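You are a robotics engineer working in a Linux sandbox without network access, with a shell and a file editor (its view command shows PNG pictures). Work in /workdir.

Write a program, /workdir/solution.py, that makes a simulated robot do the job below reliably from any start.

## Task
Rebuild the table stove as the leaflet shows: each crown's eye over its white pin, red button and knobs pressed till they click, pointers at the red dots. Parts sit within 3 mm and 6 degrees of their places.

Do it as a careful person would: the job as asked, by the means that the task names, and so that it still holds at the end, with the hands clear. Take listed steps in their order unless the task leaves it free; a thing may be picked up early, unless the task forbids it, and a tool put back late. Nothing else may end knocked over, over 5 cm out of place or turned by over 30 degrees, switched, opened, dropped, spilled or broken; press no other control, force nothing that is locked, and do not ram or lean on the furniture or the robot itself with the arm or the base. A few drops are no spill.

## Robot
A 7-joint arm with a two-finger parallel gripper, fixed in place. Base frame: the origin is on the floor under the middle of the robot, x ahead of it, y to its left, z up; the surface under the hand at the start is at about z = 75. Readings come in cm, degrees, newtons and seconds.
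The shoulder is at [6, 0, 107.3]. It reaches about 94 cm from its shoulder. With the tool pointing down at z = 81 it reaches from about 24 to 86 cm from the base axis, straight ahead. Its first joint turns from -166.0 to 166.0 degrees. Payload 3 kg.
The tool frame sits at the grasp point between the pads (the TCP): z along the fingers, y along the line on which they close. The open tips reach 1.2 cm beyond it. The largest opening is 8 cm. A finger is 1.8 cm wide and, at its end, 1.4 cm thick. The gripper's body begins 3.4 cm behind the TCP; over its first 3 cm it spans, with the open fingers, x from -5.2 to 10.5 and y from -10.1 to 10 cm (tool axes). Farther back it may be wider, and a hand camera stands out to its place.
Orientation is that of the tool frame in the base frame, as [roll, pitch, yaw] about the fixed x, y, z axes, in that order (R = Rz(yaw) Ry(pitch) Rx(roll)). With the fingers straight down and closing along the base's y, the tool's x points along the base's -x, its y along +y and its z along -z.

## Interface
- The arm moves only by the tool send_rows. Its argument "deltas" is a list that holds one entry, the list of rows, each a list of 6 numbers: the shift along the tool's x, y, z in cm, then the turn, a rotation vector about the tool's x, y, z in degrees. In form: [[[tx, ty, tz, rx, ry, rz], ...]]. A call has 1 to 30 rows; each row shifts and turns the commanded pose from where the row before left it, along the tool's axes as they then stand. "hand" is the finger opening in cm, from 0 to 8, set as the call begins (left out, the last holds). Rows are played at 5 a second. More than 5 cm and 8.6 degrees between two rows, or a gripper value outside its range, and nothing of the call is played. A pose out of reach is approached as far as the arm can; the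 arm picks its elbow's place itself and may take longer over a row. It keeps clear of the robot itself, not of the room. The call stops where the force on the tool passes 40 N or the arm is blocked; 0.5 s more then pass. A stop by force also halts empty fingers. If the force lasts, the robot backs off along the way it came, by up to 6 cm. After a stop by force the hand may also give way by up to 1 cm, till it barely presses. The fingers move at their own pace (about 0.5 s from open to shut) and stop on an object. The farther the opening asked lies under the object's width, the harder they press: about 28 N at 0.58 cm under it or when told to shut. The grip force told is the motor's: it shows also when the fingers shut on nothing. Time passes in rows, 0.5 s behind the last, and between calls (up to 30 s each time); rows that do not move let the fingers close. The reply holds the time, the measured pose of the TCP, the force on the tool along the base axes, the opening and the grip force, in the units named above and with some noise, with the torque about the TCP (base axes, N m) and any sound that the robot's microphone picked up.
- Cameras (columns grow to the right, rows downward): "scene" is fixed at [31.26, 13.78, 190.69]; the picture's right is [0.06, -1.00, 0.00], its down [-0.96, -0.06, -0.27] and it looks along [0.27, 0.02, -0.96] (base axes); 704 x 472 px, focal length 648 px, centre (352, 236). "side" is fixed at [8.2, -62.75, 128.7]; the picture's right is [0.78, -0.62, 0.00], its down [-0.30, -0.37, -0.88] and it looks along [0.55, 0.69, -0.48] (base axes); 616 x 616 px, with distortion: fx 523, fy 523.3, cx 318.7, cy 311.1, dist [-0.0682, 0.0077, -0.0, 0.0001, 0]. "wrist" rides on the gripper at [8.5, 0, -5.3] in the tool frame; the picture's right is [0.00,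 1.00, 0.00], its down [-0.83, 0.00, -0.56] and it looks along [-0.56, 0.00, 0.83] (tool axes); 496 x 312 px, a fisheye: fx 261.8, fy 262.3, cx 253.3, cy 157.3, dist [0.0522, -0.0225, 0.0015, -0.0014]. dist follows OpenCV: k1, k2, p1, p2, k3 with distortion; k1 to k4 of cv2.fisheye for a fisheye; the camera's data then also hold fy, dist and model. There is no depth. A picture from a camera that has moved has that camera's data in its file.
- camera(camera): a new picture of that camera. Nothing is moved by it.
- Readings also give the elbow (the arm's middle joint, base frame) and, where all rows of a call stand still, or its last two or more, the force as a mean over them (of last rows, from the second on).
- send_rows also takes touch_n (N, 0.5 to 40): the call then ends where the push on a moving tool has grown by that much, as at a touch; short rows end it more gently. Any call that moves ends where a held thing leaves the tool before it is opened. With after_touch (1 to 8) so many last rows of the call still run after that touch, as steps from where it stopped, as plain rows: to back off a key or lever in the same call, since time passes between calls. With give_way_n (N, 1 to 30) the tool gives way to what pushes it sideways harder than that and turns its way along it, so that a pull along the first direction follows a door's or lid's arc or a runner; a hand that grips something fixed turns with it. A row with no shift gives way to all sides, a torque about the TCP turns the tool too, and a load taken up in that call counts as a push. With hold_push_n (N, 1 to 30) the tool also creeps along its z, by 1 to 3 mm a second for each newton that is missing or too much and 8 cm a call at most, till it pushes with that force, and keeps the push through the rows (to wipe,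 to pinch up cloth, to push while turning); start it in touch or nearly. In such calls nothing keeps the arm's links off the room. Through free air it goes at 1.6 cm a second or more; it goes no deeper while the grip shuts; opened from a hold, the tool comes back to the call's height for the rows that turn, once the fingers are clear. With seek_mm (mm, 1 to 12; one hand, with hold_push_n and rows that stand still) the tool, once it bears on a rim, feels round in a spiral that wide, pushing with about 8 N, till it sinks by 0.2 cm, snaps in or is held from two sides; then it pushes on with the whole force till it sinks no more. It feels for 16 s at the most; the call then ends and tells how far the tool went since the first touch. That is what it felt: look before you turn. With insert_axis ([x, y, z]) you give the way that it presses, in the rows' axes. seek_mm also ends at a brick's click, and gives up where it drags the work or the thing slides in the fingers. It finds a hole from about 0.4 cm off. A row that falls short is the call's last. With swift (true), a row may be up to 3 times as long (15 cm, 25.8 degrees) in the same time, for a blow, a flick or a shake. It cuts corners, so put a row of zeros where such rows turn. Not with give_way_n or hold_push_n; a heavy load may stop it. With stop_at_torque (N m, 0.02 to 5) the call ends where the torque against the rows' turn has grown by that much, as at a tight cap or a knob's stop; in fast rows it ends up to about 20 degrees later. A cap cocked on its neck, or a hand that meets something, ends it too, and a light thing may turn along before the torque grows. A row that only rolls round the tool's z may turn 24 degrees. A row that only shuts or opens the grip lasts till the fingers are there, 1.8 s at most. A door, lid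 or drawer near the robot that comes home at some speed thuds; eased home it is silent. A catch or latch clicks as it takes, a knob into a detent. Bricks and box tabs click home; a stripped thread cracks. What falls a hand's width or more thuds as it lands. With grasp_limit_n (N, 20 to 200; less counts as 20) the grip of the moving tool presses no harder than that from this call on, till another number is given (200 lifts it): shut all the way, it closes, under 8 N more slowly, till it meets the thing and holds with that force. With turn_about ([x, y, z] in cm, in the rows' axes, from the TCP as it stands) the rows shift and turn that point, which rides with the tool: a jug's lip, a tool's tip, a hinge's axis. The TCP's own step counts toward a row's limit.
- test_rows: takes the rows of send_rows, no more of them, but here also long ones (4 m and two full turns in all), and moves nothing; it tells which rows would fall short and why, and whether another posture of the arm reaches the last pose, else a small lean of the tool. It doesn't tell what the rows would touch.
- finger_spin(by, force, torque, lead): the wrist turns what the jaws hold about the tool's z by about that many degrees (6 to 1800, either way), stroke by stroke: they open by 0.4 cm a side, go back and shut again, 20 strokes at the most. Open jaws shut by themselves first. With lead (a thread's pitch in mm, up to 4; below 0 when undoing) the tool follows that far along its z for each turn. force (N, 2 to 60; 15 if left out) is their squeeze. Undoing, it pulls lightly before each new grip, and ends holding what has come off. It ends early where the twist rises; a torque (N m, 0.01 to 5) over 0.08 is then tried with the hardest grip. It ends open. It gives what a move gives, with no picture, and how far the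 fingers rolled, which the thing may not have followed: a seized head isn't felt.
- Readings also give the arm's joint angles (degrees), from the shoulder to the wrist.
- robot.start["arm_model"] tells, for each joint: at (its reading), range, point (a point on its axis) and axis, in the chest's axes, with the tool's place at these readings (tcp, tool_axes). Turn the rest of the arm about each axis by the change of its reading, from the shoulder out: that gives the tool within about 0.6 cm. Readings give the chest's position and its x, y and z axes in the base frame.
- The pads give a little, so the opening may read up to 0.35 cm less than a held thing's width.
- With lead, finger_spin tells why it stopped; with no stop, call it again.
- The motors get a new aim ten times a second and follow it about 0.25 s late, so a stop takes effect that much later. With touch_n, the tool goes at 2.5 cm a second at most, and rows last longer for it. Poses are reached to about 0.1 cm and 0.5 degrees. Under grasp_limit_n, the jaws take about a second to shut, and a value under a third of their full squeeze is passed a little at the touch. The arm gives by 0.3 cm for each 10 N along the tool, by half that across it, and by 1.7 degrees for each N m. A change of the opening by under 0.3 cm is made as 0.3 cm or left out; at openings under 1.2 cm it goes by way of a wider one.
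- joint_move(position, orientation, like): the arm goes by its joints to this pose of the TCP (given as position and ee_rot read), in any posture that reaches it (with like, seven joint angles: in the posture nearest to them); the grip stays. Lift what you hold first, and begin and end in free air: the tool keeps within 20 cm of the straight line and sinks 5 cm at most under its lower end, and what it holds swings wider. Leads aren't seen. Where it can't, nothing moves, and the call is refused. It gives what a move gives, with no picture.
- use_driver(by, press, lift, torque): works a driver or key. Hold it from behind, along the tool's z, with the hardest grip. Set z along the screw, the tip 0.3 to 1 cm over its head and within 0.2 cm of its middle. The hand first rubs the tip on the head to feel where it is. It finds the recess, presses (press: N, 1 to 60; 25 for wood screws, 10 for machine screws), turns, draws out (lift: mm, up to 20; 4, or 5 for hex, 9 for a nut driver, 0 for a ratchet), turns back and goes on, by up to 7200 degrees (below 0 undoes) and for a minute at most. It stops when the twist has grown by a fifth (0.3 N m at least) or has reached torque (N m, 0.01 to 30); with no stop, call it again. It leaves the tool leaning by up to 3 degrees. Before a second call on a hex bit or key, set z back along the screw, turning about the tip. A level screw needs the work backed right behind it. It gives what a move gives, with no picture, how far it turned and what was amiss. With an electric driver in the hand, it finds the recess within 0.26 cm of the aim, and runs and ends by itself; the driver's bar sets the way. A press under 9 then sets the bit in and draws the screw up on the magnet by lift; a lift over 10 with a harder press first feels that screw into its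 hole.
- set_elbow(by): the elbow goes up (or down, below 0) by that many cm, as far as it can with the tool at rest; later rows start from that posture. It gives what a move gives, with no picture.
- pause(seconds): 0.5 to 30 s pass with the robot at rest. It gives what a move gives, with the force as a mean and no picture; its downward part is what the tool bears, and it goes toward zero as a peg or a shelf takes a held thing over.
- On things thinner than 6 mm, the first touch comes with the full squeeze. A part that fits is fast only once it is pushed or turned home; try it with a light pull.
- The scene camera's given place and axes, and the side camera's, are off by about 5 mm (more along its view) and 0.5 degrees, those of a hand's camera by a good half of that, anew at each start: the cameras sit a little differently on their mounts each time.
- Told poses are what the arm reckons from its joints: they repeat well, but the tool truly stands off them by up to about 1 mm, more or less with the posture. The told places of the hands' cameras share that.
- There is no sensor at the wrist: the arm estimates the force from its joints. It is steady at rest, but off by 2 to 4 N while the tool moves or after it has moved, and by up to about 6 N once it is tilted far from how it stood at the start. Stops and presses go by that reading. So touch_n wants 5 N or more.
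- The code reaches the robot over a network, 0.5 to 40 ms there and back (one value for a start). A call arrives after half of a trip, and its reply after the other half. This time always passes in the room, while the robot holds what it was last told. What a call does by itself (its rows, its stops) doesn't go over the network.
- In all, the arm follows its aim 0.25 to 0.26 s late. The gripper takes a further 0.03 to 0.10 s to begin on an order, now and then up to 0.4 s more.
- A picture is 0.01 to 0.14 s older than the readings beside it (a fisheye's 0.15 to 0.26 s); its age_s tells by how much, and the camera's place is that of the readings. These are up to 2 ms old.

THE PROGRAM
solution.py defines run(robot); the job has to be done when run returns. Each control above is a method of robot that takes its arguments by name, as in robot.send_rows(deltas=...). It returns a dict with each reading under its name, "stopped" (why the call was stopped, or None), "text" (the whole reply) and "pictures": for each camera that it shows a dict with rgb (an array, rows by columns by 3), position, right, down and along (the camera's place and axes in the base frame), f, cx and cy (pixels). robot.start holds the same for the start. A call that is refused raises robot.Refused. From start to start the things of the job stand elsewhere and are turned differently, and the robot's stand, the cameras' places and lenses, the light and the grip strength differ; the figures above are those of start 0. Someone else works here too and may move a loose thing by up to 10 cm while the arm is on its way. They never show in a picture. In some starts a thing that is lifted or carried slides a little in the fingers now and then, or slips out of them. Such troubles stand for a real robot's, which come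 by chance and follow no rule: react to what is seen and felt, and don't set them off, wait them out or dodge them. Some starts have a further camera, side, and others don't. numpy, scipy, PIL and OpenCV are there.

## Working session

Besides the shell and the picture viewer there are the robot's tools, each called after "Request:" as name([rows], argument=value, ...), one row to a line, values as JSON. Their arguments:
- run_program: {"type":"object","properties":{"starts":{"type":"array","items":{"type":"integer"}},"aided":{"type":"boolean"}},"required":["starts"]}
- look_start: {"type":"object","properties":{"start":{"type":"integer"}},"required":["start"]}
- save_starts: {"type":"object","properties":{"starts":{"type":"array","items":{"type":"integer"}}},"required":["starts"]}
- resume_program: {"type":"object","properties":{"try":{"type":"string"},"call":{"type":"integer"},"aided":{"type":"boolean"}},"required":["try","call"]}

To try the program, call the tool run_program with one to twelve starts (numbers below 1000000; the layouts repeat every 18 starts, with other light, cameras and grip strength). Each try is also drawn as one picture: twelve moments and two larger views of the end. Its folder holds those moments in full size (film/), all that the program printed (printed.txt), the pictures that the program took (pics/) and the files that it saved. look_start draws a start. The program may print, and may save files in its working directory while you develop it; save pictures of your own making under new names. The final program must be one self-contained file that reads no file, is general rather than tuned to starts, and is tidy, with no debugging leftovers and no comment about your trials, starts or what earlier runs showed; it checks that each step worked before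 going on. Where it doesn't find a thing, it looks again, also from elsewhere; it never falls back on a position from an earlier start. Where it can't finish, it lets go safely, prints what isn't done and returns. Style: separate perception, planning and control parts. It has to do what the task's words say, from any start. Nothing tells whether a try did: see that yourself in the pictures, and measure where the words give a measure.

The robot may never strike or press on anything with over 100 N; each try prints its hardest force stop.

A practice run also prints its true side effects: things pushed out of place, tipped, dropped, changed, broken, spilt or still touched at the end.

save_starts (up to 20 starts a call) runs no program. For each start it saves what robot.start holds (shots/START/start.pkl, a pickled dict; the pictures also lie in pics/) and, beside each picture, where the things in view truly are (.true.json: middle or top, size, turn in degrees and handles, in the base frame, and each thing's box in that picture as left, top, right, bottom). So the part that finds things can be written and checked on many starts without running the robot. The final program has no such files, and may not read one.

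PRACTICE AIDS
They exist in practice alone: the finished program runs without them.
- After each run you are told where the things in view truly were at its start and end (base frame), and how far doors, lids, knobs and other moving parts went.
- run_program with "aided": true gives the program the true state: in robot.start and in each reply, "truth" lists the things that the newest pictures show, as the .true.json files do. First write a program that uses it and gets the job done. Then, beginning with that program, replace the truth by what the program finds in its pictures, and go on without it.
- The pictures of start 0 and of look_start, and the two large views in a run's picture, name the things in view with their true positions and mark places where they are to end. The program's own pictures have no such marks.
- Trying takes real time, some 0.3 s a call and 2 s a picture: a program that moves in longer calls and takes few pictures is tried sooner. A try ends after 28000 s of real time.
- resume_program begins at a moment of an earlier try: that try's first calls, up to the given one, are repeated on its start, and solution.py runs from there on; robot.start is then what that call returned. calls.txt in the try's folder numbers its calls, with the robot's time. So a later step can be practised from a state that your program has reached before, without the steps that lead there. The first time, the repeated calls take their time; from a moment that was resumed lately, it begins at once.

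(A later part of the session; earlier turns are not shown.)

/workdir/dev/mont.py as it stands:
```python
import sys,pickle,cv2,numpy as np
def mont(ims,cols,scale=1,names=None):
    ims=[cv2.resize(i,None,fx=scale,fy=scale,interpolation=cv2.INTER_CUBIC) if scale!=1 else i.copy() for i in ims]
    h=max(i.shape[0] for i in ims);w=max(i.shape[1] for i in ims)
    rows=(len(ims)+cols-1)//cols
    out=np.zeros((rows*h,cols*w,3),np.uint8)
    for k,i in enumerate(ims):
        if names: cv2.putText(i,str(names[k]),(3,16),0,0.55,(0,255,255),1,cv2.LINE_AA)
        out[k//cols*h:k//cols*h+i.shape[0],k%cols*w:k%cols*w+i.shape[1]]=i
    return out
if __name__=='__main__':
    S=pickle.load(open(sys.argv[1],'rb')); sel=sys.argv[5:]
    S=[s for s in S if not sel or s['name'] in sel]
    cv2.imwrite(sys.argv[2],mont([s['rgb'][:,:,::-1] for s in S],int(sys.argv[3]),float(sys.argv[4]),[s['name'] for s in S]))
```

```bash
cd /workdir && cat src/e_planning.py src/f_control.py
```

```text
# ============================================================================
# Planning: postures, clearances, viewpoints, grasps and paths
# ============================================================================

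DOWN = pose(rotation=np.diag([-1.0, 1.0, -1.0]))
UPPER_ARM, FOREARM, FOREARM_KINK = 32.66, 39.28, 12.1
WRIST_BACK, WRIST_ASIDE, WRIST_RADIUS = 20.7, 8.8, 6.5
ROLL_LIMITS = (-209, 119)
TRAVEL_MARGIN = 1.5
ROW_SHIFT, ROW_TURN = 4.0, 8.0


def penalty(value, limit, easy):
    """Nothing on the easy side, rising to 1 at the limit, and endless beyond it."""
    share = (value - easy) / (limit - easy)
    return math.inf if share > 1 else max(share, 0.0) ** 2


def lean_and_heading(tool):
    """Split the tool's orientation into a lean from the vertical and the heading of its camera."""
    axis = np.cross(-UP, tool[:3, 2])
    lean = unit(axis) * math.radians(angle_between(-UP, tool[:3, 2]))
    return lean, yaw_of(twist(np.r_[0, 0, 0, -lean]) @ tool @ DOWN)


class Posture:
    """The arm with its elbow up and the tool at a given pose."""

    def __init__(self, shoulder, tool):
        axis = tool[:3, 2]
        flange = tool[:3, 3] - WRIST_BACK * axis
        outward = unit((flange - shoulder) * [1, 1, 0])
        aside = outward
        for _ in range(4):
            self.wrist = flange - WRIST_ASIDE * aside
            line = self.wrist - shoulder
            self.reach = np.linalg.norm(line)
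            cosine = (self.reach ** 2 + FOREARM ** 2 - UPPER_ARM ** 2) / (2 * self.reach * FOREARM)
            pitch = math.asin(line[2] / self.reach) - math.acos(min(cosine, 1.0)) - math.radians(FOREARM_KINK)
            forearm = unit(line * [1, 1, 0]) * math.cos(pitch) + UP * math.sin(pitch)
            aside = unit(forearm - axis * (forearm @ axis))
        self.bend = angle_between(forearm, axis)
        self.swivel = angle_between(aside, outward - axis * (outward @ axis))
        roll = math.degrees(math.atan2(aside @ tool[:3, 1], -aside @ tool[:3, 0]))
        self.roll = wrap(roll - np.mean(ROLL_LIMITS)) + np.mean(ROLL_LIMITS)
        self.bearing = math.degrees(math.atan2(outward[1], outward[0]))
        self.cost = (penalty(self.reach, 70.7, 68.0) + penalty(self.reach, 28, 36)
                     + penalty(self.bend, 14, 30) + penalty(self.swivel, 60, 25)
                     + penalty(self.roll, ROLL_LIMITS[0] + 10, ROLL_LIMITS[0] + 35)
                     + penalty(self.roll, ROLL_LIMITS[1] - 10, ROLL_LIMITS[1] - 35))


@functools.cache
def cloud_of(model, step):
    return model.skin(step)


class Room:
    """What the hand has to keep clear of."""

    TABLE = Model([Box((-200, -200, -50), (200, 200, 0))])
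    FENCE = Model([Box((-90, -25, -5), (-61, 60, 90)), Box((61, -25, -5), (90, 60, 90)),
                   Box((-90, 36, -5), (90, 60, 90))])

    def __init__(self, workplace, shoulder, *without):
        self.shoulder = shoulder
        bodies = workplace.bodies(*without)
        self.bulky = [(self.TABLE, shift(z=TABLE_LEVEL)), (STOVE_BODY, workplace.stove)]
        if workplace.board is not None:
            self.bulky += [(BOARD, workplace.board), (self.FENCE, workplace.board)]
        self.clouds = [carry(T, cloud_of(model, 0.7 if model is STOVE_BODY else 0.35)) for model, T in bodies]
        self.top = max(cloud[:, 2].max() for cloud in self.clouds)
        if workplace.leaflet is not None:
            self.bulky.append((LEAFLET, workplace.leaflet))
            self.clouds.append(carry(workplace.leaflet, cloud_of(LEAFLET, 1.0)))
        self.extents = [(cloud.min(0), cloud.max(0)) for cloud in self.clouds]

    def clearances(self, model, T):
        """Distances, up to 1.5 cm, between a model at pose T and each thing near it."""
        points = carry(T, cloud_of(model, 3.0))
        found = [body.distance(carry(inverse(B), points), 1.5).min() for body, B in self.bulky]
        low, high, back = points.min(0) - 1.5, points.max(0) + 1.5, inverse(T)
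        for cloud, (least, most) in zip(self.clouds, self.extents):
            if (least < high).all() and (most > low).all():
                near = cloud[((cloud > low) & (cloud < high)).all(1)]
                found.append(model.distance(carry(back, near), 1.5).min(initial=1.5))
        return found

    def arm_clearances(self, tool):
        wrist = Posture(self.shoulder, tool).wrist[None]
        return [*self.clearances(PALM, tool),
                *(body.distance(carry(inverse(B), wrist), 9)[0] - WRIST_RADIUS for body, B in self.bulky)]

    def is_free(self, tool, opening, margin):
        return min(self.arm_clearances(tool) + self.clearances(fingers(round(opening, 1)), tool)) > margin

    def cost(self, tool, opening, least=0.1):
        """Grows as the hand gets near things; the fingers may come as near as `least`."""
        cost = sum(penalty(c, 0.25, 1.2) for c in self.arm_clearances(tool))
        if cost < math.inf:
            cost += sum(penalty(c, least, 0.7) for c in self.clearances(fingers(round(opening, 1)), tool)) / 2
        return cost


def backed_off(tool, distance):
    """The tool drawn back as steeply as it can without moving across its fingers."""
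    across = tool[:3, 1]
    return pose(unit(UP - across * across[2]) * distance) @ tool


def viewpoints(room, mount, point, distance, tilts, heading):
    """Tool poses from which the wrist camera looks at a point from different sides, one for each tilt."""
    stove_back = inverse(room.bulky[1][1])
    around = carry(stove_back, point + 2.0 * np.array([q[:3, 0] for q in QUARTERS]))
    aim = inverse(pose(carry(mount, (0, -1.0, distance))))
    chosen = []
    for wanted in tilts:
        options = []
        for azimuth, tilt in itertools.product(range(0, 360, 15), {wanted, wanted + 12, wanted + 24, wanted - 12}):
            tool = pose(point) @ turn("z", azimuth) @ turn("y", -tilt) @ DOWN @ aim
            apart = min([abs(wrap(azimuth - other)) for other, _ in chosen], default=180)
            cost = (Posture(room.shoulder, tool).cost + abs(tilt - wanted) / 20
                    + 3 * penalty(apart, 0, 90) + abs(wrap(azimuth - heading)) / 400)
            if cost < math.inf:
                cost += 4 * STOVE_BODY.hides(around, carry(stove_back @ tool, mount[:3, 3])).mean()
                options.append((cost, azimuth, tool))
        for _, azimuth, tool in sorted(options, key=lambda option: option[0]):
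            if room.is_free(tool, 8.0, 1.4):
                chosen.append((azimuth, tool))
                heading = azimuth
                break
    return [tool for _, tool in chosen]


class Grasp(NamedTuple):
    """The tool's pose in a part's frame, as the fingers close and once the part hangs in them."""
    take: np.ndarray
    hold: np.ndarray
    width: float
    opening: float
    cost: float


class Plan(NamedTuple):
    """A grasp, and the one of a part's twin poses that it is meant for."""
    cost: float
    grasp: Grasp
    source: np.ndarray


def pinch(frame, tip, tilt, width, gap_each_side, cost=0.0):
    """Pads that close along the frame's y on its z axis, the middle of their tips at height `tip`."""
    tool = frame @ shift(z=tip) @ turn("y", tilt) @ DOWN @ shift(z=-1.2)
    return Grasp(tool, tool, width, width + 2 * gap_each_side, cost + (tilt / 30) ** 2)


def ring_grasps():
    """Pinches on the sloping wall; once lifted, the wall lies flat against the pads."""
    for flip, (lean, tip, cost) in itertools.product((0, 180), ((15, 0.8, 0.0), (7, 0.72, 0.3), (0, 0.7, 0.6))):
        take = shift(0, -5.55, tip) @ turn("x", lean) @ turn("z", flip) @ DOWN @ shift(z=-1.2)
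        hold = shift(0, -5.89, 1.86) @ turn("x", 29) @ turn("z", flip) @ DOWN
        yield Grasp(take, hold, 0.15, 2.2, cost)


def support_grasps():
    """Pinches on the corner of a post and its arm, best with the camera over the support."""
    for flip, tilt in itertools.product((0, 180), range(-36, 37, 6)):
        corner = QUARTERS[0] @ shift(6.55 + 0.015 * tilt * (1 if flip else -1)) @ turn("z", flip)
        yield pinch(corner, 2.75 + abs(tilt) / 80, tilt, 0.68, 0.7, 1.0 if flip else 0.0)


def crown_grasps(kind):
    """Pinches across the crown, clear of its eye and best with the eye in the camera's sight."""
    eye = Model(kind.model.solids[1:]).skin(0.3)
    for angle, tilt in itertools.product(range(0, 360, 5), range(-36, 37, 4)):
        grasp = pinch(turn("z", angle), 1.15, tilt, 2 * kind.radius, 0.4, 0.3 * (0 < angle < 180))
        clearance = fingers(grasp.width).distance(carry(inverse(grasp.take), eye), 1.0).min()
        if clearance > 0.15:
            yield grasp._replace(cost=grasp.cost + penalty(clearance, 0.15, 0.7))


def lid_grasps(kind):
    return (pinch(np.eye(4), 0.55, tilt, 2 * kind.radius, 0.5) for tilt in range(-28, 29, 4))


def knob_grasps():
    """Pinches on the bar: across it or, failing that, along it."""
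    for angle, tilt in itertools.product(range(0, 360, 90), range(-30, 31, 6)):
        across = angle % 180 == 90
        yield pinch(turn("z", angle), 1.55, tilt, 1.2 if across else 3.4, 0.6, 0.0 if across else 2.0)


def button_grasps():
    """Pinches across the button; the slanted ones also take it when it lies on its side."""
    return (pinch(np.eye(4), 0.5 + abs(tilt) / 120, tilt, 1.8, 0.6) for tilt in range(-48, 49, 6))


def with_sidesteps(grasps):
    """The grasps, and the same with the pads moved sideways to get past something close by."""
    return [g._replace(take=g.take @ shift(x), hold=g.hold @ shift(x), cost=g.cost + 3 * abs(x))
            for g in grasps for x in (0, -0.35, 0.35)]


GRASPS = {RING: list(ring_grasps()), SUPPORT: list(support_grasps()),
          KNOB: with_sidesteps(knob_grasps()), BUTTON: with_sidesteps(button_grasps()),
          **{kind: list(crown_grasps(kind)) for kind in (LARGE_CROWN, SMALL_CROWN)},
          **{kind: with_sidesteps(lid_grasps(kind)) for kind in (LARGE_LID, SMALL_LID)}}


def twins(kind, T):
    """The poses in which a part looks as it does at T."""
    return [T @ turn("z", angle) for angle in range(0, 360, kind.period or 10)]


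def release_opening(grasp):
    return max(grasp.width + 0.9, 1.3)


def easiest(room, poses, grip, opening, bound=math.inf, least=0.1):
    """The cost of the easiest of a part's poses for a hand at `grip`, and that pose."""
    options = sorted(((Posture(room.shoulder, T @ grip).cost, T) for T in poses), key=lambda option: option[0])
    best = None
    for cost, T in options:
        if cost >= bound:
            break
        cost += room.cost(T @ grip, opening, least)
        if cost < bound:
            above = backed_off(T @ grip, 4.0)
            cost += room.cost(above, opening) + Posture(room.shoulder, above).cost
        if cost < bound:
            bound, best = cost, T
    return (math.inf, None) if best is None else (bound, best)


def plan_release(room, kind, targets, grasp, bound=math.inf):
    """The easiest of the target poses to let a part go in, and its cost."""
    least = -0.45 if kind is RING else 0.05
    return easiest(room, targets, grasp.hold, release_opening(grasp), bound, least)


def plan_grasp(room, part, targets, shunned=()):
    """The easiest way to take a part and bring it to one of the target poses."""
    bound, best = math.inf, Plan(math.inf, None, None)
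    for grasp in sorted(GRASPS[part.kind], key=lambda g: g.cost):
        if grasp.cost >= bound:
            break
        poses = [T for T in twins(part.kind, part.pose) if lean_of(T @ grasp.take @ DOWN) < 65
                 and all(gap(T @ grasp.take, tool)[1] > 12 or gap(T @ grasp.take, tool)[0] > 2 for tool in shunned)]
        taking, source = easiest(room, poses, grasp.take, grasp.opening, bound - grasp.cost)
        if source is not None:
            placing, _ = plan_release(room, part.kind, targets, grasp, bound - grasp.cost - taking)
            if placing < math.inf:
                bound = grasp.cost + taking + placing
                best = Plan(bound, grasp, source)
    return best


def free_spots(workplace, room, part):
    """Level, empty places in easy reach where a part can be set down, the nearest first."""
    rim = (part.kind.radius + 1) * np.array([T[:3, 0] for T in QUARTERS])
    obstacles = np.vstack([cloud[::7, :2] for cloud in room.clouds])
    spots = []
    for spot in workplace.spots(4.0):
        levels, on_board = workplace.ground(spot + rim), carry(inverse(workplace.board), spot)
        if (np.ptp(levels) < 0.1 and 45 < np.linalg.norm((spot - room.shoulder)[:2]) < 68
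                and -32 < on_board[1] < 8 and abs(on_board[0]) < 45
                and np.linalg.norm(obstacles - spot[:2], axis=1).min() > part.kind.radius + 6):
            spots.append(shift(*spot[:2], levels[0]))
    return sorted(spots, key=lambda T: gap(T, part.pose)[0])


def restings(kind, spot):
    """Poses on a spot from which a part comes to stand upright."""
    leans = [turn("y", degrees) for degrees in ((0, -18, 18) if kind is BUTTON else (0,))]
    return [spot @ turn("z", yaw) @ shift(z=-carry(lean, kind.cloud)[:, 2].min()) @ lean
            for lean in leans for yaw in range(0, 360, 20)]


def straight(start, goal, step=ROW_SHIFT, step_turn=ROW_TURN):
    """Poses along a straight line, one for each row."""
    distance, angle = gap(start, goal)
    count = max(1, math.ceil(distance / step), math.ceil(angle / step_turn))
    return [blend(start, goal, (k + 1) / count) for k in range(count)]


def sweep(shoulder, start, roll, goal):
    """Poses from start to goal that turn the hand the way round that its last joint allows."""
    (lean0, heading0), (lean1, heading1) = lean_and_heading(start), lean_and_heading(goal)
    first, last = Posture(shoulder, start), Posture(shoulder, goal)
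    wanted = wrap(last.bearing - first.bearing) - (last.roll - roll)
    swing = wanted + wrap(heading1 - heading0 - wanted)
    angle = abs(swing) + math.degrees(np.linalg.norm(lean1 - lean0))
    count = max(1, math.ceil(gap(start, goal)[0] / ROW_SHIFT), math.ceil(angle / ROW_TURN))
    return [twist(np.r_[start[:3, 3] + s * (goal[:3, 3] - start[:3, 3]), lean0 + s * (lean1 - lean0)])
            @ turn("z", heading0 + s * swing) @ DOWN for s in np.arange(1, count + 1) / count]


def route(room, start, roll, goal, opening, load=None):
    """Legs that rise, cross above everything and come down to the goal; None if there is no way.

    `load` is the model of a held part and its pose in the tool's frame.
    """
    points = [cloud_of(PALM, 3.0), cloud_of(fingers(round(opening, 1)), 3.0)]
    points = np.vstack(points + ([carry(load[1], cloud_of(load[0], 1.0))] if load else []))
    hang = max(-(points @ T[2, :3]).min() for T in [start, *sweep(room.shoulder, start, roll, goal)])
    for level in room.top + TRAVEL_MARGIN + hang + np.arange(0, 25, 4):
        first, last = (shift(z=max(0.0, level - T[2, 3])) @ T for T in (start, goal))
        crossing = sweep(room.shoulder, first, roll, last)
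        if all(room.is_free(T, opening, 1.0) and (not load or min(room.clearances(load[0], T @ load[1])) > 1.0)
               for T in crossing[:-1]):
            legs = [straight(start, first), crossing, straight(last, goal)]
            return [leg for leg, begin in zip(legs, (start, first, last)) if max(gap(begin, leg[-1])) > 0.3]
    return None


def parking(bearing):
    """A pose beside the robot, where the arm hides nothing from the scene camera."""
    return turn("z", bearing) @ shift(42, 0, 112) @ DOWN
# ============================================================================
# Control: moving, touching and gripping
# ============================================================================

TOUCH_FORCE, PRESS_FORCE = 6.0, 30.0
GIVE = 0.035  # cm by which the arm yields for each newton along the tool


class Setback(Exception):
    """A step did not go as planned."""


class Arm:
    def __init__(self, robot):
        self.robot, self.state = robot, robot.start
        chest = pose(robot.start["chest position"], np.array(robot.start["chest axes"]).T)
        self.shoulder = carry(chest, robot.start["arm_model"]["point"][1])
        self.opening = robot.start["grip_width"]

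    @property
    def pose(self):
        return pose(self.state["position"], Rotation.from_euler("xyz", self.state["ee_rot"], degrees=True).as_matrix())

    @property
    def roll(self):
        return self.state["joint angles"][6]

    @property
    def width(self):
        return self.state["grip_width"]

    def heard(self, *words):
        return any(word in str(self.state.get("heard", "")) for word in words)

    def play(self, poses, **options):
        """Go through the poses, a row for each; False if the robot stopped on the way."""
        steps = [untwist(inverse(A) @ B) for A, B in zip([self.pose, *poses], poses)]
        rows = [[*map(float, step[:3]), *map(math.degrees, step[3:])] for step in steps]
        for first in range(0, len(rows), 30):
            self.state = self.robot.send_rows(deltas=[rows[first:first + 30]], **options)
            if self.state["stopped"]:
                return False
        return True

    def follow(self, poses, **options):
        """Go through poses in free air."""
        if not self.play(poses, **options):
            raise Setback(f"the arm was stopped ({self.state['stopped']})")
        distance, angle = gap(self.pose, poses[-1])
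        if distance > 1.0 or angle > 4:
            raise Setback("the arm fell short of its goal")

    def settle(self, goal, step=2.0):
        """Go to a pose in free air as exactly as the arm can."""
        self.follow(straight(self.pose, goal, step))
        distance, angle = gap(self.pose, goal)
        if distance > 0.06 or angle > 0.3:
            self.follow([goal])

    def rest(self):
        """Stand still; returns the mean force on the tool."""
        self.play([self.pose] * 3)
        return np.array(self.state.get("mean force", self.state["force"]))

    def grip(self, opening):
        self.opening = opening
        self.play([self.pose] * 4, hand=float(opening))

    def feel(self, way, step, force=TOUCH_FORCE):
        """Move by the vector `way` until something is touched; True if it was."""
        start = self.pose
        return not self.play(straight(start, pose(way) @ start, step), touch_n=force)

    def press_until_click(self, direction, idle):
        """Push harder step by step; True at the click."""
        for _ in range(10):
            self.play([pose(direction * 0.08 * k) @ self.pose for k in (1, 2)])
            if self.heard("snap", "click"):
                return True
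            if self.state["stopped"] or (idle - self.state["force"]) @ direction > PRESS_FORCE:
                break
        return False

    def ease(self, direction, idle):
        """Take the push along a direction off the tool."""
        push = (idle - self.state["force"]) @ direction
        if push > 4:
            self.play([pose(-direction * GIVE * (push - 3)) @ self.pose])


class Cameras:
    def __init__(self, robot, arm):
        self.robot, self.arm = robot, arm
        self.mount = inverse(arm.pose) @ View(robot.start["pictures"]["wrist"]).told
        self.corrections = {}

    def view(self, name):
        return View(self.robot.camera(camera=name)["pictures"][name], self.corrections.get(name))

    def wrist(self):
        """A wrist picture taken at rest, with the fingers masked out."""
        self.arm.rest()
        return self.view("wrist").behind([(finger_shadow(self.arm.width), self.arm.pose)])
```

```bash
cd /workdir && cat src/g_task.py; cat dev/tail.py; cat dev/lib.py
```

```text
# ============================================================================
# The job: look, take, carry, seat and check each part in turn
# ============================================================================

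ATTEMPTS = 7
ENTRY = {RING: 0.5, LARGE_CROWN: 0.9, SMALL_CROWN: 0.9, LARGE_LID: 0.7, SMALL_LID: 0.7,
         SUPPORT: 0.7, KNOB: 1.4, BUTTON: 1.0}  # height over its seat at which a part begins to engage
CLICKING = (KNOB, BUTTON)
NUDGES = [(0, 0), (0, 0), (0.1, 0), (-0.1, 0), (0, 0.1), (0, -0.1)]


def misplacement(part, stove):
    """How far a part is off its seat: sideways (cm), in height at its rim (cm) and in turn (degrees)."""
    error = inverse(stove @ part.seat) @ part.pose
    height = abs(error[2, 3]) + part.kind.radius * math.sin(math.radians(min(lean_of(error), 90)))
    twisted = abs(wrap(yaw_of(error), part.kind.period)) if part.kind.period else 0.0
    return np.array([math.hypot(*carry(error, part.kind.middle)[:2]), height, twisted])


class Job:
    def __init__(self, robot):
        self.arm = Arm(robot)
        self.cameras = Cameras(robot, self.arm)
        self.place = Workplace()
        self.first_view = View(robot.start["pictures"]["scene"])
        self.held = self.grasp = self.goal = None
        self.shunned, self.side = [], -1

    # ---- getting about ------------------------------------------------------

    def room(self, *without):
        return Room(self.place, self.arm.shoulder, self.held, *without)

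    def travel(self, goal):
        load = self.held and (self.held.kind.model, inverse(self.grasp.hold))
        legs = route(self.room(), self.arm.pose, self.arm.roll, goal, self.arm.width, load)
        if legs is None:
            raise Setback("there is no free way")
        for leg in legs:
            self.arm.follow(leg)
            self.check_grip()

    def park(self):
        """Move the arm out of the scene camera's sight."""
        if self.place.board is None:
            ahead = carry(self.first_view.frame, (0, 0, 110))
            goal = parking(math.degrees(math.atan2(ahead[1], ahead[0])) + 75 * self.side)
            self.arm.follow(straight(self.arm.pose, shift(z=max(0, 110 - self.arm.pose[2, 3])) @ self.arm.pose))
            self.arm.follow(sweep(self.arm.shoulder, self.arm.pose, self.arm.roll, goal))
        else:
            self.travel(parking(yaw_of(self.place.board) + 90 + 65 * self.side))

    # ---- looking -------------------------------------------------------------

    def views_of(self, point, distance, tilts):
        views = []
        heading = lean_and_heading(self.arm.pose)[1]
        for tool in viewpoints(self.room(), self.cameras.mount, point, distance, tilts, heading):
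            self.travel(tool)
            views.append(self.cameras.wrist())
        if not views:
            raise Setback("no viewpoint is in reach")
        return views

    def read_furniture(self, view, stove):
        """Note the stove, the board and the leaflet as a scene picture shows them."""
        board = find_board(view, stove)
        if board.score < CREDIBLE and self.place.board is None:
            raise Setback("the board is not to be seen")
        if board.score >= CREDIBLE:
            self.place.board = board.pose
        self.place.move_stove(stove)
        leaflet = find_leaflet(view, self.place.board)
        self.place.leaflet = leaflet.pose if leaflet.score > CREDIBLE else leaflet_stand(self.place.board)

    def get_bearings(self):
        """Find the stove, then calibrate both cameras on it."""
        view = self.first_view
        for _ in range(4):
            try:
                stove = find_stove(view)
                if stove.score < CREDIBLE:
                    raise Setback("the stove is not to be seen")
                self.read_furniture(view, stove.pose)
                self.calibrate_wrist_camera()
                self.calibrate_scene_camera()
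                return True
            except Setback as setback:
                print(f"Looking again: {setback}.")
                self.park()
                self.side = -self.side
                view = self.cameras.view("scene")
        return False

    def calibrate_wrist_camera(self):
        self.arm.grip(8.0)
        views = self.views_of(self.place.stove[:3, 3], 25, (0, -20, 20, 0, 20, -20))
        rough = best_fits(FITTINGS, [self.place.stove], views, 3.0, leeway(1, 1, 1, 2, 2, 3), 2, reaches=COARSE)[0]
        stove, correction = calibrate(views, rough.pose)
        if len(views) < 3 or min(rate(FITTINGS, stove, [view]) for view in views) < CREDIBLE:
            raise Setback("the stove is not where it was seen")
        self.cameras.corrections["wrist"] = correction
        self.place.move_stove(stove)

    def calibrate_scene_camera(self):
        self.park()
        view, stove = self.cameras.view("scene"), self.place.stove
        seen = best_fits(FITTINGS, [stove], [view], 3.5, leeway(2, 2, 1.5, 0.01, 0.01, 1))[0]
        if seen.score < CREDIBLE:
            raise Setback("the stove is not where it was seen")
        view.place(stove @ inverse(seen.pose) @ view.frame)
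        self.cameras.corrections["scene"] = inverse(view.told) @ view.frame
        self.read_furniture(view, stove)
        self.place.take_stock(view)

    def survey(self):
        """Look over the whole table again."""
        self.park()
        view = self.cameras.view("scene")
        stove = self.place.stove
        if rate(FITTINGS, fit(FITTINGS, stove, [view], leeway(0.1, 0.1, 0.1, 0.1, 0.1, 0.2)).pose,
                [view.behind(self.place.seated_bodies())]) < CREDIBLE:
            self.find_moved_stove(view)
        self.place.take_stock(view, self.held)
        return view

    def find_moved_stove(self, view):
        found = find_stove(view)
        if found.score < FAINT:
            raise Setback("the stove is not to be seen")
        self.read_furniture(view, found.pose)
        views = [v.behind(self.place.seated_bodies()) for v in self.views_of(found.pose[:3, 3], 28, (0, 0))]
        close = best_fits(FITTINGS, [found.pose], views, 2.0, leeway(1, 1, 1, 2, 2, 3), 2, reaches=COARSE, least=0.2)[0]
        if close.score < CREDIBLE:
            raise Setback("the stove is not where it was seen")
        self.place.move_stove(close.pose)

    def track_stove(self, views, part):
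        """Measure the stove anew around a part's seat; False if it isn't there."""
        views = [view.behind(self.place.part_bodies()) for view in views]
        found = fit(FITTINGS, self.place.stove, views, leeway(0.15, 0.15, 0.1, 0.15, 0.15, 0.3), part.seat, least=0.1)
        if found.score < CONVINCING:
            found = max(found, best_fits(FITTINGS, [self.place.stove], views, 2.0, leeway(1, 1, 0.4, 2, 2, 3),
                                         about=part.seat, reaches=COARSE, least=0.1)[0], key=lambda f: f.score)
        if found.score >= CREDIBLE:
            self.place.move_stove(found.pose)
        return found.score >= CREDIBLE

    def examine(self, part, point):
        """Look closely at a point from two sides; True if the part is there."""
        self.arm.grip(8.0)
        views = self.views_of(point, 17 + part.kind.radius, (0, 0))
        found = find_near(part, point, [view.behind(self.place.fixed_bodies(part)) for view in views], self.place)
        expected = part.pose is not None and gap(found.pose, part.pose)[0] < 0.7
        if found.score < (FAINT if expected else CREDIBLE):
            return False
        part.pose = found.pose
        return True

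    def locate(self, part):
        """Find a loose part: where it was last seen, else wherever the scene camera suggests."""
        if part.pose is not None and self.examine(part, carry(part.pose, part.kind.middle)):
            return
        part.pose = None
        view = self.survey()
        for point in self.place.candidates(part, view):
            if self.examine(part, point):
                return
        part.pose, self.side = None, -self.side
        raise Setback("it is not to be seen")

    # ---- taking and holding ----------------------------------------------------

    def take(self, part, plan):
        """Pick up a part and measure how it sits in the fingers."""
        _, grasp, part.pose = plan
        self.travel(backed_off(part.pose @ grasp.take, 4.0))
        view = self.cameras.wrist().behind(self.place.fixed_bodies(part))
        found = fit(part.kind.model, part.pose, [view], leeway(0.12, 0.12, 0.05, 0.4, 0.4, 0.6), grasp.take, least=0.2)
        if found.score < FAINT:
            raise Setback("it is no longer where it was")
        part.pose = found.pose
        goal = part.pose @ grasp.take
        self.arm.opening = grasp.opening
        self.arm.follow(straight(self.arm.pose, backed_off(goal, 2.5)), hand=float(grasp.opening))
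        self.arm.settle(backed_off(goal, 2.4))
        for _ in range(2):
            way = goal[:3, 3] - self.arm.pose[:3, 3]
            if np.linalg.norm(way) > 0.25:
                self.arm.feel(way, 0.25, TOUCH_FORCE + 1)
        if gap(self.arm.pose, goal)[0] > 0.35:
            self.shunned.append(goal)
            raise Setback("the hand met something on its way down")
        self.arm.grip(0.0)
        if abs(self.arm.width - grasp.width) > (0.8 if part.kind.radius > 5 else 0.4):
            raise Setback("the fingers did not close on it")
        self.held, self.grasp, part.seated = part, grasp, False
        lift = part.pose[:3, 2] if lean_of(part.pose) < 5 else UP
        self.arm.follow(straight(self.arm.pose, pose(lift * 4.5) @ self.arm.pose, 1.2))
        self.check_grip()
        self.look_at_hand()

    def check_grip(self):
        if self.held and self.grasp.width > 0.3 and self.arm.width < self.grasp.width / 2:
            self.held.pose, self.held = None, None
            raise Setback("it slipped out of the fingers")

    def look_at_hand(self):
        """Measure how the part sits in the fingers; returns the picture."""
        view = self.cameras.wrist()
        self.check_grip()
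        found = find_in_hand(self.held.kind, self.arm.pose, self.grasp.hold, view)
        if found.score < FAINT:
            raise Setback("it does not sit in the fingers as it should")
        self.held.pose = found.pose
        self.grasp = self.grasp._replace(hold=inverse(found.pose) @ self.arm.pose)
        return view

    def release(self):
        """Open the fingers where they are and draw them clear."""
        self.held.pose = self.arm.pose @ inverse(self.grasp.hold)
        self.arm.grip(release_opening(self.grasp))
        self.held = None
        self.arm.follow(straight(self.arm.pose, backed_off(self.arm.pose, 5.5), 1.2))

    def set_down(self, spot):
        """Stand the held part on a free spot; False if the hand can't get there."""
        kind = self.held.kind
        _, resting = plan_release(self.room(), kind, restings(kind, spot), self.grasp)
        if resting is None:
            return False
        self.travel(shift(z=2.5) @ resting @ self.grasp.hold)
        idle = self.arm.rest()
        self.arm.feel(-UP * 2.7, 0.2)
        self.arm.ease(-UP, idle)
        self.release()
        return True

    def let_go(self):
        """Get back to an empty, open hand above the work."""
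        part = self.held
        try:
            if part and self.arm.width < 0.04:
                part.pose = self.held = None
            elif part:
                self.arm.play(straight(self.arm.pose, shift(z=2.5) @ self.arm.pose, 1.0))
                part.pose = self.arm.pose @ inverse(self.grasp.hold)
                any(self.set_down(spot) for spot in free_spots(self.place, self.room(), part)[:12])
        except Setback as setback:
            print(f"Setting the {part.name} down: {setback}.")
        if self.held:
            self.arm.feel(-UP * (self.arm.pose[2, 3] - TABLE_LEVEL), 0.4)
            self.held = part.pose = None
        self.arm.grip(min(8.0, max(self.arm.opening, self.arm.width + 1.0, 1.3)))
        self.arm.play(straight(self.arm.pose, backed_off(self.arm.pose, 4.0), 1.2))

    # ---- seating ---------------------------------------------------------------

    def seats(self, part):
        return twins(part.kind, self.place.stove @ part.seat)

    def over_seat(self, part, height):
        """The tool's pose that holds the part at a height over its seat."""
        twin = min(self.seats(part), key=lambda T: gap(T, self.goal)[1])
        if not part.kind.period:
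            twin = twin @ turn("z", yaw_of(inverse(twin) @ self.goal))
        return twin @ shift(z=height) @ self.grasp.hold

    def bring_to_seat(self, part):
        """Carry the held part over its seat and make sure of the stove's place."""
        for _ in range(3):
            _, self.goal = plan_release(self.room(), part.kind, self.seats(part), self.grasp)
            if self.goal is None:
                raise Setback("it can't be seated as it is held")
            clear = self.room().top + TRAVEL_MARGIN - self.goal[2, 3]
            self.travel(self.over_seat(part, max(clear, 3.5)))
            if self.track_stove([self.look_at_hand()], part):
                return
            self.survey()
        raise Setback("the stove is not where it was seen")

    def line_up(self, part):
        """Hold the part just over its seat, judging both in the same picture."""
        height = ENTRY[part.kind] + 0.7
        for _ in range(4):
            self.arm.settle(self.over_seat(part, height))
            if not self.track_stove([self.look_at_hand()], part):
                raise Setback("the stove is not where it was seen")
            distance, angle = gap(self.arm.pose, self.over_seat(part, height))
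            if distance < 0.3 and angle < 2:
                return

    def insert(self, part, nudge):
        """Lower the part into its seat by touch; True if it went home."""
        self.arm.settle(shift(*nudge) @ self.over_seat(part, ENTRY[part.kind] + 0.3))
        down, home = -self.place.stove[:3, 2], self.over_seat(part, 0.0)[:3, 3]
        idle = self.arm.rest()
        for force in (TOUCH_FORCE, TOUCH_FORCE + 1):
            left = (home - self.arm.pose[:3, 3]) @ down
            if left > 0.2:
                self.arm.feel(down * (left + 0.2), 0.1, force)
        done = (home - self.arm.pose[:3, 3]) @ down < 0.4
        if done and part.kind in CLICKING:
            done = self.arm.heard("snap", "click") or self.arm.press_until_click(down, idle)
        self.arm.ease(down, idle)
        return done

    def seat(self, part):
        self.bring_to_seat(part)
        for nudge in NUDGES:
            self.line_up(part)
            if self.insert(part, nudge):
                self.release()
                return
            self.arm.follow(straight(self.arm.pose, pose(self.place.stove[:3, 2] * 1.2) @ self.arm.pose, 0.4))
        raise Setback("it does not go into its seat")

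    def sits_well(self, part, views, limits):
        """Judge from pictures whether a part is on its seat."""
        if not self.track_stove(views, part):
            return False
        views = [view.behind(self.place.fixed_bodies(part)) for view in views]
        seat = self.place.stove @ part.seat
        found = fit(part.kind.model, seat, views, leeway(0.3, 0.3, 0.15, 2, 2, 4), pose(part.kind.middle), least=0.15)
        if found.score < CREDIBLE:
            return False
        part.pose = found.pose
        return bool((misplacement(part, self.place.stove) < limits).all())

    def verify(self, part):
        """Check the seating from where the hand is and, in doubt, from two more sides."""
        self.arm.grip(8.0)
        if self.sits_well(part, [self.cameras.wrist()], (0.2, 0.22, 3.0)):
            return True
        middle = carry(self.place.stove @ part.seat, part.kind.middle)
        return self.sits_well(part, self.views_of(middle, 17 + part.kind.radius, (0, 0)), (0.25, 0.28, 4.5))

    # ---- the leaflet's steps -----------------------------------------------------

    def plan_move(self, part, *without):
        """A way to take a part to a free spot, and that spot."""
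        room = self.room(part, *without)
        for spot in free_spots(self.place, room, part)[:12:4]:
            plan = plan_grasp(room, part, restings(part.kind, spot), self.shunned)
            if plan.grasp:
                return plan, spot
        return None

    def move_aside(self, part):
        """Move a part to a free spot; False if there is no way."""
        move = self.plan_move(part)
        if move:
            self.take(part, move[0])
            if not self.set_down(move[1]):
                raise Setback("it can't be set down as it is held")
        return bool(move)

    def make_room(self, part):
        """For a part that can't be seated from where it lies: move it, or else what is in the way."""
        if self.move_aside(part):
            return
        for other in self.place.neighbours(part):
            if self.plan_move(part, other):
                self.locate(other)
                if self.move_aside(other):
                    return
        self.shunned = []
        raise Setback("no grasp is in reach")

    def install(self, part):
        self.shunned = []
        for _ in range(ATTEMPTS):
            try:
                self.locate(part)
                plan = plan_grasp(self.room(part), part, self.seats(part), self.shunned)
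                if plan.grasp is None:
                    self.make_room(part)
                    continue
                self.take(part, plan)
                self.seat(part)
                part.seated = self.verify(part)
                if part.seated:
                    return True
                print(f"The {part.name} does not sit right.")
            except Setback as setback:
                print(f"The {part.name}: {setback}.")
                self.let_go()
        return False

    def rebuild(self):
        if self.get_bearings():
            for part in self.place.parts:
                if not self.install(part):
                    break


def run(robot):
    job = Job(robot)
    try:
        job.rebuild()
        job.park()
    except (Setback, robot.Refused) as setback:
        print(f"Stopped: {setback}.")
        job.let_go()
    missing = [part.name for part in job.place.parts if not part.seated]
    print(f"Not done: {', '.join(missing)}." if missing else "The stove is rebuilt.")
# ---- development only ----
import pickle, time, sys, traceback
def _P(T): return None if T is None else f"({T[0,3]:.2f} {T[1,3]:.2f} {T[2,3]:.2f} yaw {yaw_of(T):.1f} lean {lean_of(T):.1f})"
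def _U(T): u=untwist(T); return f"[{u[0]:.2f} {u[1]:.2f} {u[2]:.2f} | {np.degrees(u[3]):.1f} {np.degrees(u[4]):.1f} {np.degrees(u[5]):.1f}]"
class _Rec:
    def __init__(s,r): s.r=r; s.start=r.start; s.Refused=r.Refused; s.log=[('start',None,r.start)]; s.last=r.start
    def __getattr__(s,n):
        def call(**k):
            out=getattr(s.r,n)(**k); s.log.append((n,k,out))
            if n!='camera':
                s.last=out
                if out.get('stopped') or out.get('heard') or 'short' in out.get('text',''): _say('   !',str(out.get('stopped'))[:60],out.get('heard'),out['position'],out['force'],out['grip_width'], 'SHORT' if 'short' in out['text'] else '')
            return out
        return call
_R=[None]; _LOG=[]
def _say(*a):
    line=f"#{len(_R[0].log)-1} t{_R[0].last['clock']:.0f} "+' '.join(map(str,a)); _LOG.append(line)
    if _VERBOSE: _print(line)
_VERBOSE=False; _print=print
def print(*a): _say('>>>',*a); _VERBOSE or _print(_LOG[-1])
def _wrap(owner,name,fmt):
    f=getattr(owner,name) if owner else globals()[name]
    def g(*a,**k):
        r=f(*a,**k)
        try: _say(name,fmt(r,*a))
        except Exception as e: _say(name,'fmt',repr(e))
        return r
    if owner: setattr(owner,name,g)
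    else: globals()[name]=g
def _desc(T):
    p=Posture(np.array([6,0,107.3]),T); l,h=lean_and_heading(T); return f"head {h:.0f} lean {np.degrees(np.linalg.norm(l)):.0f} reach {p.reach:.1f} bend {p.bend:.0f} roll {p.roll:.0f}"
_wrap(None,'calibrate',lambda r,v,s:f"{len(v)} views stove {_P(r[0])} corr {_U(r[1])} rates {[round(float(rate(FITTINGS,r[0],[x])),2) for x in v]}")
_wrap(Workplace,'take_stock',lambda r,w,*a:'; '.join(f"{p.name} {_P(p.pose)}" for p in w.parts if not p.seated))
_wrap(Job,'examine',lambda r,j,p,pt:f"{p.name} at {np.round(pt,1)} -> {r} {_P(p.pose)}")
_wrap(None,'find_in_hand',lambda r,k,tool,hold,v:f"score {r.score:.2f} change {_U(inverse(hold)@inverse(r.pose)@tool)} width {_R[0].last['grip_width']}")
_wrap(None,'plan_grasp',lambda r,room,p,*a:f"{p.name} cost {r.cost:.1f} "+(f"{_U(r.grasp.take@DOWN)} {_desc(r.source@r.grasp.take)}" if r.grasp else ''))
_wrap(Job,'insert',lambda r,j,p,n:f"{p.name} {r} left {_U(inverse(j.over_seat(p,0))@j.arm.pose)} {_desc(j.arm.pose)} j7 {j.arm.roll}")
_wrap(Job,'sits_well',lambda r,j,p,v,l:f"{p.name} {r} {_U(inverse(j.place.stove@p.seat)@p.pose)}")
_wrap(Job,'install',lambda r,j,p:f"==== {p.name} {r}")
_fit0=fit; _id0=identify; _depth=[0]
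def fit(*a,**k):
    r=_fit0(*a,**k); c=sys._getframe(1).f_code.co_name
    if c in('find_near','take','sits_well','track_stove','survey'): _say('  fit in',c,f"score {r.score:.2f} change {_U(inverse(a[1])@r.pose)}")
    return r
def identify(*a,**k):
    r=_id0(*a,**k)
    if sys._getframe(1).f_code.co_name=='find_near': _say('  identify',f"{len(a[2])} views score {r.score:.2f} {_P(r.pose)}")
    return r
_run=run
def run(robot):
    _R[0]=_Rec(robot); t0=time.process_time()
    try: _run(_R[0])
    except Exception: _print(traceback.format_exc())
    finally:
        _say('cpu',round(time.process_time()-t0))
        open('log.txt','w').write('\n'.join(_LOG)+'\n')
        for n,k,o in _R[0].log:
            for p in o.get('pictures',{}).values(): p['rgb']=cv2.imencode('.png',np.asarray(p['rgb'],np.uint8))[1]
        pickle.dump(_R[0].log,open('rec.pkl','wb'))
import glob,pickle,sys,os,time
sys.path.insert(0,'/workdir/dev')
from mont import mont
for f in sorted(glob.glob('/workdir/src/*.py')): exec(compile(open(f).read(),f,'exec'))
def load(run): return {s['name']:s for s in pickle.load(open(glob.glob(f'/workdir/runs/{run}*/shots.pkl')[0],'rb'))}
def draw(view,items,centre=None,size=None,sc=3,gamma=0.65):
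    im=(255*(view.rgb[:,:,::-1]/255.)**gamma).astype(np.uint8)
    o=np.zeros(2)
    if centre is not None:
        c=view.project(np.array(centre,float)); o=np.round(c-size/2)
        im=cv2.warpAffine(im,np.float32([[1,0,-o[0]],[0,1,-o[1]]]),(size,size))
    im=cv2.resize(im,None,fx=sc,fy=sc,interpolation=cv2.INTER_CUBIC)
    for m,T in items:
        ol=Outline(m,T,view,3.0)
        if not len(ol.points): continue
        ol.search(T,2.0); ms=ol.misses(T)
        for p,me,d in zip(ol.pixels(T),ol.merit,ms):
            col=(0,255,0) if me>0.4 and abs(d)<0.7 else (0,0,255)
            q=((p-o+0.5)*sc-0.5)*8
            cv2.circle(im,(int(q[0]),int(q[1])),6,col,-1,cv2.LINE_AA,3)
    return im
def rect(view,T,half,res):
    hx,hy=(half,half) if np.isscalar(half) else half
    X,Y=np.meshgrid(np.arange(-hx,hx,res),np.arange(hy,-hy,-res))
    return np.clip(sample(view.rgb,view.project(carry(T,np.stack([X,Y,0*X],-1))))[:,:,::-1],0,255).astype(np.uint8)
import json
def st(i): return pickle.load(open(f'/workdir/shots/{i}/start.pkl','rb'))
def truth(i):
    d={}
    for f in glob.glob(f'/workdir/shots/{i}/pics/*.true.json'):
        for t in json.load(open(f))['things']: d[(t['name'],tuple(t['centre']))]=t
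    return list(d.values())
def tool_of(p): return pose(p['tcp'],Rotation.from_euler('xyz',p['ee_rot'],degrees=True).as_matrix())
def P(T): return f"({T[0,3]:.2f} {T[1,3]:.2f} {T[2,3]:.2f} yaw {yaw_of(T):.1f} lean {lean_of(T):.1f})"
def U(T): u=untwist(T); return f"[{u[0]:.2f} {u[1]:.2f} {u[2]:.2f} | {np.degrees(u[3]):.1f} {np.degrees(u[4]):.1f} {np.degrees(u[5]):.1f}]"
def place_of(i):
    d=pickle.load(open('/workdir/dev/places.pkl','rb'))[i]; w=Workplace(); w.stove,w.board,w.leaflet=d['stove'],d['board'],d['leaflet']
    for p,T in zip(w.parts,d['parts']): p.pose=T
    return w
def desc(sh,T):
    p=Posture(sh,T); l,h=lean_and_heading(T); return f"head {h:.0f} lean {np.degrees(np.linalg.norm(l)):.0f} reach {p.reach:.1f} bend {p.bend:.0f} swiv {p.swivel:.0f} roll {p.roll:.0f}"
import re
class Rec:
    def __init__(s,run):
        s.dir=glob.glob(f'/workdir/runs/{run}*')[0]; s.log=pickle.load(open(s.dir+'/rec.pkl','rb')); s.txt=open(s.dir+'/log.txt').read()
        m=re.findall(r'corr \[(.*?)\]',s.txt); u=np.array(m[-1].replace('|','').split(),float) if m else np.zeros(6); s.corr=twist(np.r_[u[:3],np.radians(u[3:])])
    def state(s,i):
        while 'position' not in s.log[i][2]: i-=1
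        return s.log[i][2]
    def tool(s,i): r=s.state(i); return pose(r['position'],Rotation.from_euler('xyz',r['ee_rot'],degrees=True).as_matrix())
    def pics(s,a,b): return [i for i in range(a,min(b+1,len(s.log))) if s.log[i][0]=='camera']
    def view(s,i):
        (n,p),=s.log[i][2]['pictures'].items(); p=dict(p); p['rgb']=cv2.imdecode(p['rgb'],1)
        return View(p,s.corr).behind([(finger_shadow(s.state(i)['grip_width']),s.tool(i))]) if n=='wrist' else View(p)
def grid(ims,n,path='/workdir/v/a.png'):
    ims=list(ims)
    while len(ims)%n: ims.append(0*ims[0])
    cv2.imwrite(path,np.vstack([np.hstack(ims[i:i+n]) for i in range(0,len(ims),n)]))
```

```bash
cd /workdir && ls runs | tail -30 && cat runs/010_start2/log.txt | cut -c1-220 | tail -90
```

```text
002_start2
003_start1
004_start13
005_start13
006_start13
007_start1
008_start1
009_start13
010_start13
010_start2
011_start1
011_start15
011_start2
011_start7
012_start2
013_start2
014_start1
015_start15
016_start1
017_start1
018_start1
019_start1
020_start15
021_start15
#410 t567   fit in track_stove score 0.61 change [-0.01 -0.00 -0.02 | 0.1 -0.0 -0.0]
#414 t573    ! stopped in row 7: the force on the tool changed by as much a None [74.52, 2.56, 86.45] [-1.1, 1.4, -0.3] 0.68 
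#415 t575    ! stopped in row 7: the force on the tool changed by as much a None [74.57, 2.53, 86.38] [-1.5, 0.3, -0.7] 0.68 
#415 t575 insert right pan support False left [0.01 -0.11 -0.69 | 0.3 -0.0 -0.1] head -48 lean 2 reach 59.3 bend 45 roll 52 j7 55.4
#420 t578 find_in_hand score 0.29 change [-0.00 -0.02 0.05 | 0.2 0.1 0.2] width 0.68
#420 t578   fit in track_stove score 0.59 change [0.00 0.00 0.02 | 0.1 0.0 0.0]
#423 t583    ! stopped in row 8: the force on the tool changed by as much a None [74.69, 2.63, 86.35] [-1.1, -0.3, 2.5] 0.68 
#424 t585    ! stopped in row 7: the force on the tool changed by as much a None [74.73, 2.62, 86.3] [-2.2, -0.3, 2.4] 0.68 
#424 t585 insert right pan support False left [-0.02 0.08 -0.64 | 0.4 0.4 -0.4] head -48 lean 1 reach 59.7 bend 46 roll 52 j7 55.1
#429 t588 find_in_hand score 0.31 change [0.00 0.00 -0.01 | 0.2 -0.2 0.1] width 0.68
#429 t588   fit in track_stove score 0.62 change [-0.00 0.00 -0.03 | 0.0 -0.0 -0.0]
#433 t594    ! stopped in row 9: the force on the tool changed by as much a None [74.75, 2.47, 86.34] [-1.9, 0.0, 1.9] 0.68 
#434 t596    ! stopped in row 9: the force on the tool changed by as much a None [74.81, 2.51, 86.18] [0.4, -0.7, 2.4] 0.68 
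#434 t596 insert right pan support False left [-0.16 0.06 -0.53 | 0.3 0.4 -0.5] head -48 lean 2 reach 59.7 bend 46 roll 52 j7 54.9
#435 t598 >>> The right pan support: it does not go into its seat.
#441 t609    ! stopped in row 14: the force on the tool changed by as much  None [51.94, -27.01, 79.12] [-2.5, 0.0, 0.4] 0.68 
#453 t624   identify 2 views score 0.69 (46.32 -23.04 75.51 yaw 9.8 lean 5.2)
#453 t624   fit in find_near score 0.66 change [0.02 -0.00 0.48 | 0.1 4.6 0.0]
#453 t624 examine right pan support at [ 46.5 -23.2  77.2] -> True (46.34 -23.03 75.48 yaw 9.8 lean 4.6)
#453 t624 plan_grasp right pan support cost 0.0 [4.63 4.63 3.95 | 0.0 0.0 45.0] head -35 lean 5 reach 46.3 bend 29 roll 11
#457 t630   fit in take score 0.72 change [0.02 -0.01 0.05 | -0.1 0.0 0.0]
#465 t639 find_in_hand score 0.74 change [-0.07 0.01 -0.03 | -0.1 0.2 -0.2] width 0.68
#469 t646 find_in_hand score 0.70 change [0.02 -0.01 -0.00 | -0.0 0.8 0.3] width 0.68
#469 t646   fit in track_stove score 0.67 change [-0.04 -0.01 0.02 | 0.0 -0.0 0.1]
#473 t650 find_in_hand score 0.65 change [0.02 0.02 0.01 | -0.1 0.2 0.0] width 0.68
#473 t650   fit in track_stove score 0.61 change [0.07 0.01 -0.02 | -0.0 -0.0 -0.1]
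#477 t655    ! stopped in row 9: the force on the tool changed by as much a None [74.74, 2.62, 86.23] [-2.5, -0.4, 0.6] 0.68 
#478 t657    ! stopped in row 7: the force on the tool changed by as much a None [74.76, 2.57, 86.18] [-0.6, -1.0, -0.3] 0.68 
#478 t657 insert right pan support False left [-0.08 0.02 -0.51 | 0.3 -0.2 -0.2] head -45 lean 1 reach 60.2 bend 48 roll 46 j7 45.6
#483 t661 find_in_hand score 0.32 change [0.01 -0.01 -0.11 | -0.5 -2.0 0.5] width 0.68
#483 t661   fit in track_stove score 0.59 change [-0.05 0.00 0.02 | 0.0 0.0 0.0]
#486 t664 find_in_hand score 0.42 change [0.25 -0.03 -0.02 | -1.0 -1.4 0.3] width 0.68
#486 t664   fit in track_stove score 0.59 change [0.02 0.01 -0.01 | 0.1 0.0 0.0]
#489 t669    ! stopped in row 11: the force on the tool changed by as much  None [74.53, 2.87, 86.43] [-0.5, -0.3, 2.3] 0.68 
#490 t670    ! stopped in row 6: the force on the tool changed by as much a None [74.56, 2.83, 86.43] [-1.4, -0.2, 2.2] 0.68 
#490 t670 insert right pan support False left [-0.05 0.08 -0.62 | 0.6 0.3 0.1] head -46 lean 2 reach 58.9 bend 43 roll 49 j7 47.9
#495 t674 find_in_hand score 0.54 change [-0.12 -0.01 0.06 | 0.4 -1.3 1.3] width 0.68
#495 t674   fit in track_stove score 0.61 change [0.02 -0.04 -0.03 | 0.0 -0.0 0.0]
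#499 t678 find_in_hand score 0.59 change [-0.05 0.01 0.08 | 0.5 0.1 0.8] width 0.68
#499 t678   fit in track_stove score 0.56 change [-0.01 0.01 0.03 | -0.0 0.0 0.0]
#503 t683    ! stopped in row 10: the force on the tool changed by as much  None [74.74, 2.65, 86.27] [-0.2, 0.2, 3.2] 0.68 
#504 t686    ! stopped in row 8: the force on the tool changed by as much a None [74.79, 2.53, 86.0] [1.4, -0.8, 2.5] 0.68 
#504 t686 insert right pan support True left [-0.26 0.04 -0.31 | 0.5 0.2 0.2] head -48 lean 3 reach 59.1 bend 43 roll 52 j7 50.9
#509 t692   fit in track_stove score 0.68 change [0.03 0.00 -0.03 | 0.0 0.0 -0.0]
#509 t692   fit in sits_well score 0.44 change [0.04 0.05 -0.07 | 1.1 -0.3 1.1]
#509 t692 sits_well right pan support True [0.04 0.05 -0.07 | 1.1 -0.3 1.1]
#509 t692 install ==== right pan support True
#519 t706   identify 2 views score 0.74 (65.36 39.67 76.20 yaw -59.7 lean 0.4)
#519 t706   fit in find_near score 0.73 change [0.01 0.00 0.01 | -0.1 0.1 -0.2]
#519 t706 examine left knob at [65.4 39.7 76.6] -> True (65.37 39.67 76.21 yaw -59.8 lean 0.2)
#519 t706 plan_grasp left knob cost 2.4 [-0.25 0.00 2.72 | -18.8 0.0 179.0] head 120 lean 12 reach 63.6 bend 48 roll -73
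#524 t713   fit in take score 0.88 change [0.02 0.02 -0.01 | -0.0 -0.0 -0.0]
#532 t722 find_in_hand score 0.88 change [0.03 -0.05 -0.10 | -0.1 -0.9 0.1] width 3.33
#536 t725 find_in_hand score 0.89 change [0.01 0.02 0.00 | -0.2 0.1 -0.3] width 3.33
#536 t725   fit in track_stove score 0.74 change [-0.04 0.02 -0.04 | -0.3 -0.1 -0.0]
#540 t728 find_in_hand score 0.88 change [-0.03 -0.01 0.02 | 0.0 0.1 0.2] width 3.33
#540 t728   fit in track_stove score 0.74 change [0.01 0.00 0.08 | -0.1 -0.1 0.0]
#544 t735    ! stopped in row 18: the force on the tool changed by as much  None [58.32, 25.13, 84.65] [-1.8, -0.2, 3.0] 3.33 
#550 t741    ! None snap [58.33, 25.13, 84.52] [-5.8, -3.7, 22.3] 3.33 
#551 t741 insert left knob True left [-0.03 0.01 0.01 | 0.1 0.2 -0.1] head 90 lean 12 reach 51.4 bend 43 roll -51 j7 -41.8
#556 t747   fit in track_stove score 0.73 change [0.04 0.01 -0.04 | -0.1 -0.0 -0.0]
#556 t747   fit in sits_well score 0.83 change [-0.01 0.01 -0.02 | -0.0 0.1 -0.1]
#556 t747 sits_well left knob True [-0.01 0.01 -0.02 | -0.0 0.1 -0.1]
#556 t747 install ==== left knob True
#566 t758   identify 2 views score 0.72 (65.46 -7.48 76.18 yaw -121.5 lean 0.3)
#566 t758   fit in find_near score 0.72 change [-0.00 0.00 -0.02 | -0.1 -0.1 -0.0]
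#566 t758 examine right knob at [65.5 -7.6 76.4] -> True (65.47 -7.48 76.18 yaw -121.5 lean 0.1)
#566 t758 plan_grasp right knob cost 2.5 [0.25 -0.00 2.72 | 18.8 -0.0 179.0] head 59 lean 12 reach 50.7 bend 26 roll -89
#571 t765   fit in take score 0.90 change [-0.03 0.01 -0.01 | -0.0 -0.3 0.0]
#579 t773 find_in_hand score 0.82 change [-0.07 -0.00 -0.04 | -0.2 2.3 -0.6] width 3.35
#583 t777 find_in_hand score 0.79 change [0.04 -0.03 0.04 | 0.0 -2.4 -0.2] width 3.35
#583 t777   fit in track_stove score 0.37 change [-0.07 -0.01 0.01 | 0.1 0.0 -0.0]
#585 t782   fit in survey score 0.43 change [-0.04 -0.00 -0.02 | 0.0 0.0 -0.0]
#585 t782 take_stock right knob (58.42 7.20 88.01 yaw -90.1 lean 2.2); red button None
#589 t789 find_in_hand score 0.51 change [0.45 0.02 -0.12 | 0.2 -7.0 -0.6] width 3.3
#589 t789   fit in track_stove score 0.37 change [-0.10 0.04 -0.02 | -0.0 0.1 0.1]
#591 t796    ! stopped in row 22: the held thing left the tool; the command None [17.65, -37.99, 111.96] [-1.5, 0.6, 0.7] 0.0 
#591 t796 >>> The right knob: the arm was stopped (stopped in row 22: the held thing left the tool; the commanded pose is now the measured one).
#592 t797    ! None thud [17.65, -37.99, 111.96] [-1.5, 0.8, 0.6] 1.3 
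#595 t799   fit in survey score 0.43 change [-0.03 -0.00 -0.01 | 0.0 0.0 -0.0]
#595 t799 take_stock right knob (92.62 51.80 75.14 yaw -167.0 lean 10.9); red button None
#596 t804 >>> The right knob: no viewpoint is in reach.
#599 t808 >>> The right knob: no viewpoint is in reach.
#602 t812 >>> The right knob: no viewpoint is in reach.
#605 t816 >>> The right knob: no viewpoint is in reach.
#608 t820 >>> The right knob: no viewpoint is in reach.
#611 t824 >>> The right knob: no viewpoint is in reach.
#613 t826 install ==== right knob False
#614 t828 >>> Not done: right knob, red button.
#614 t828 cpu 68
```

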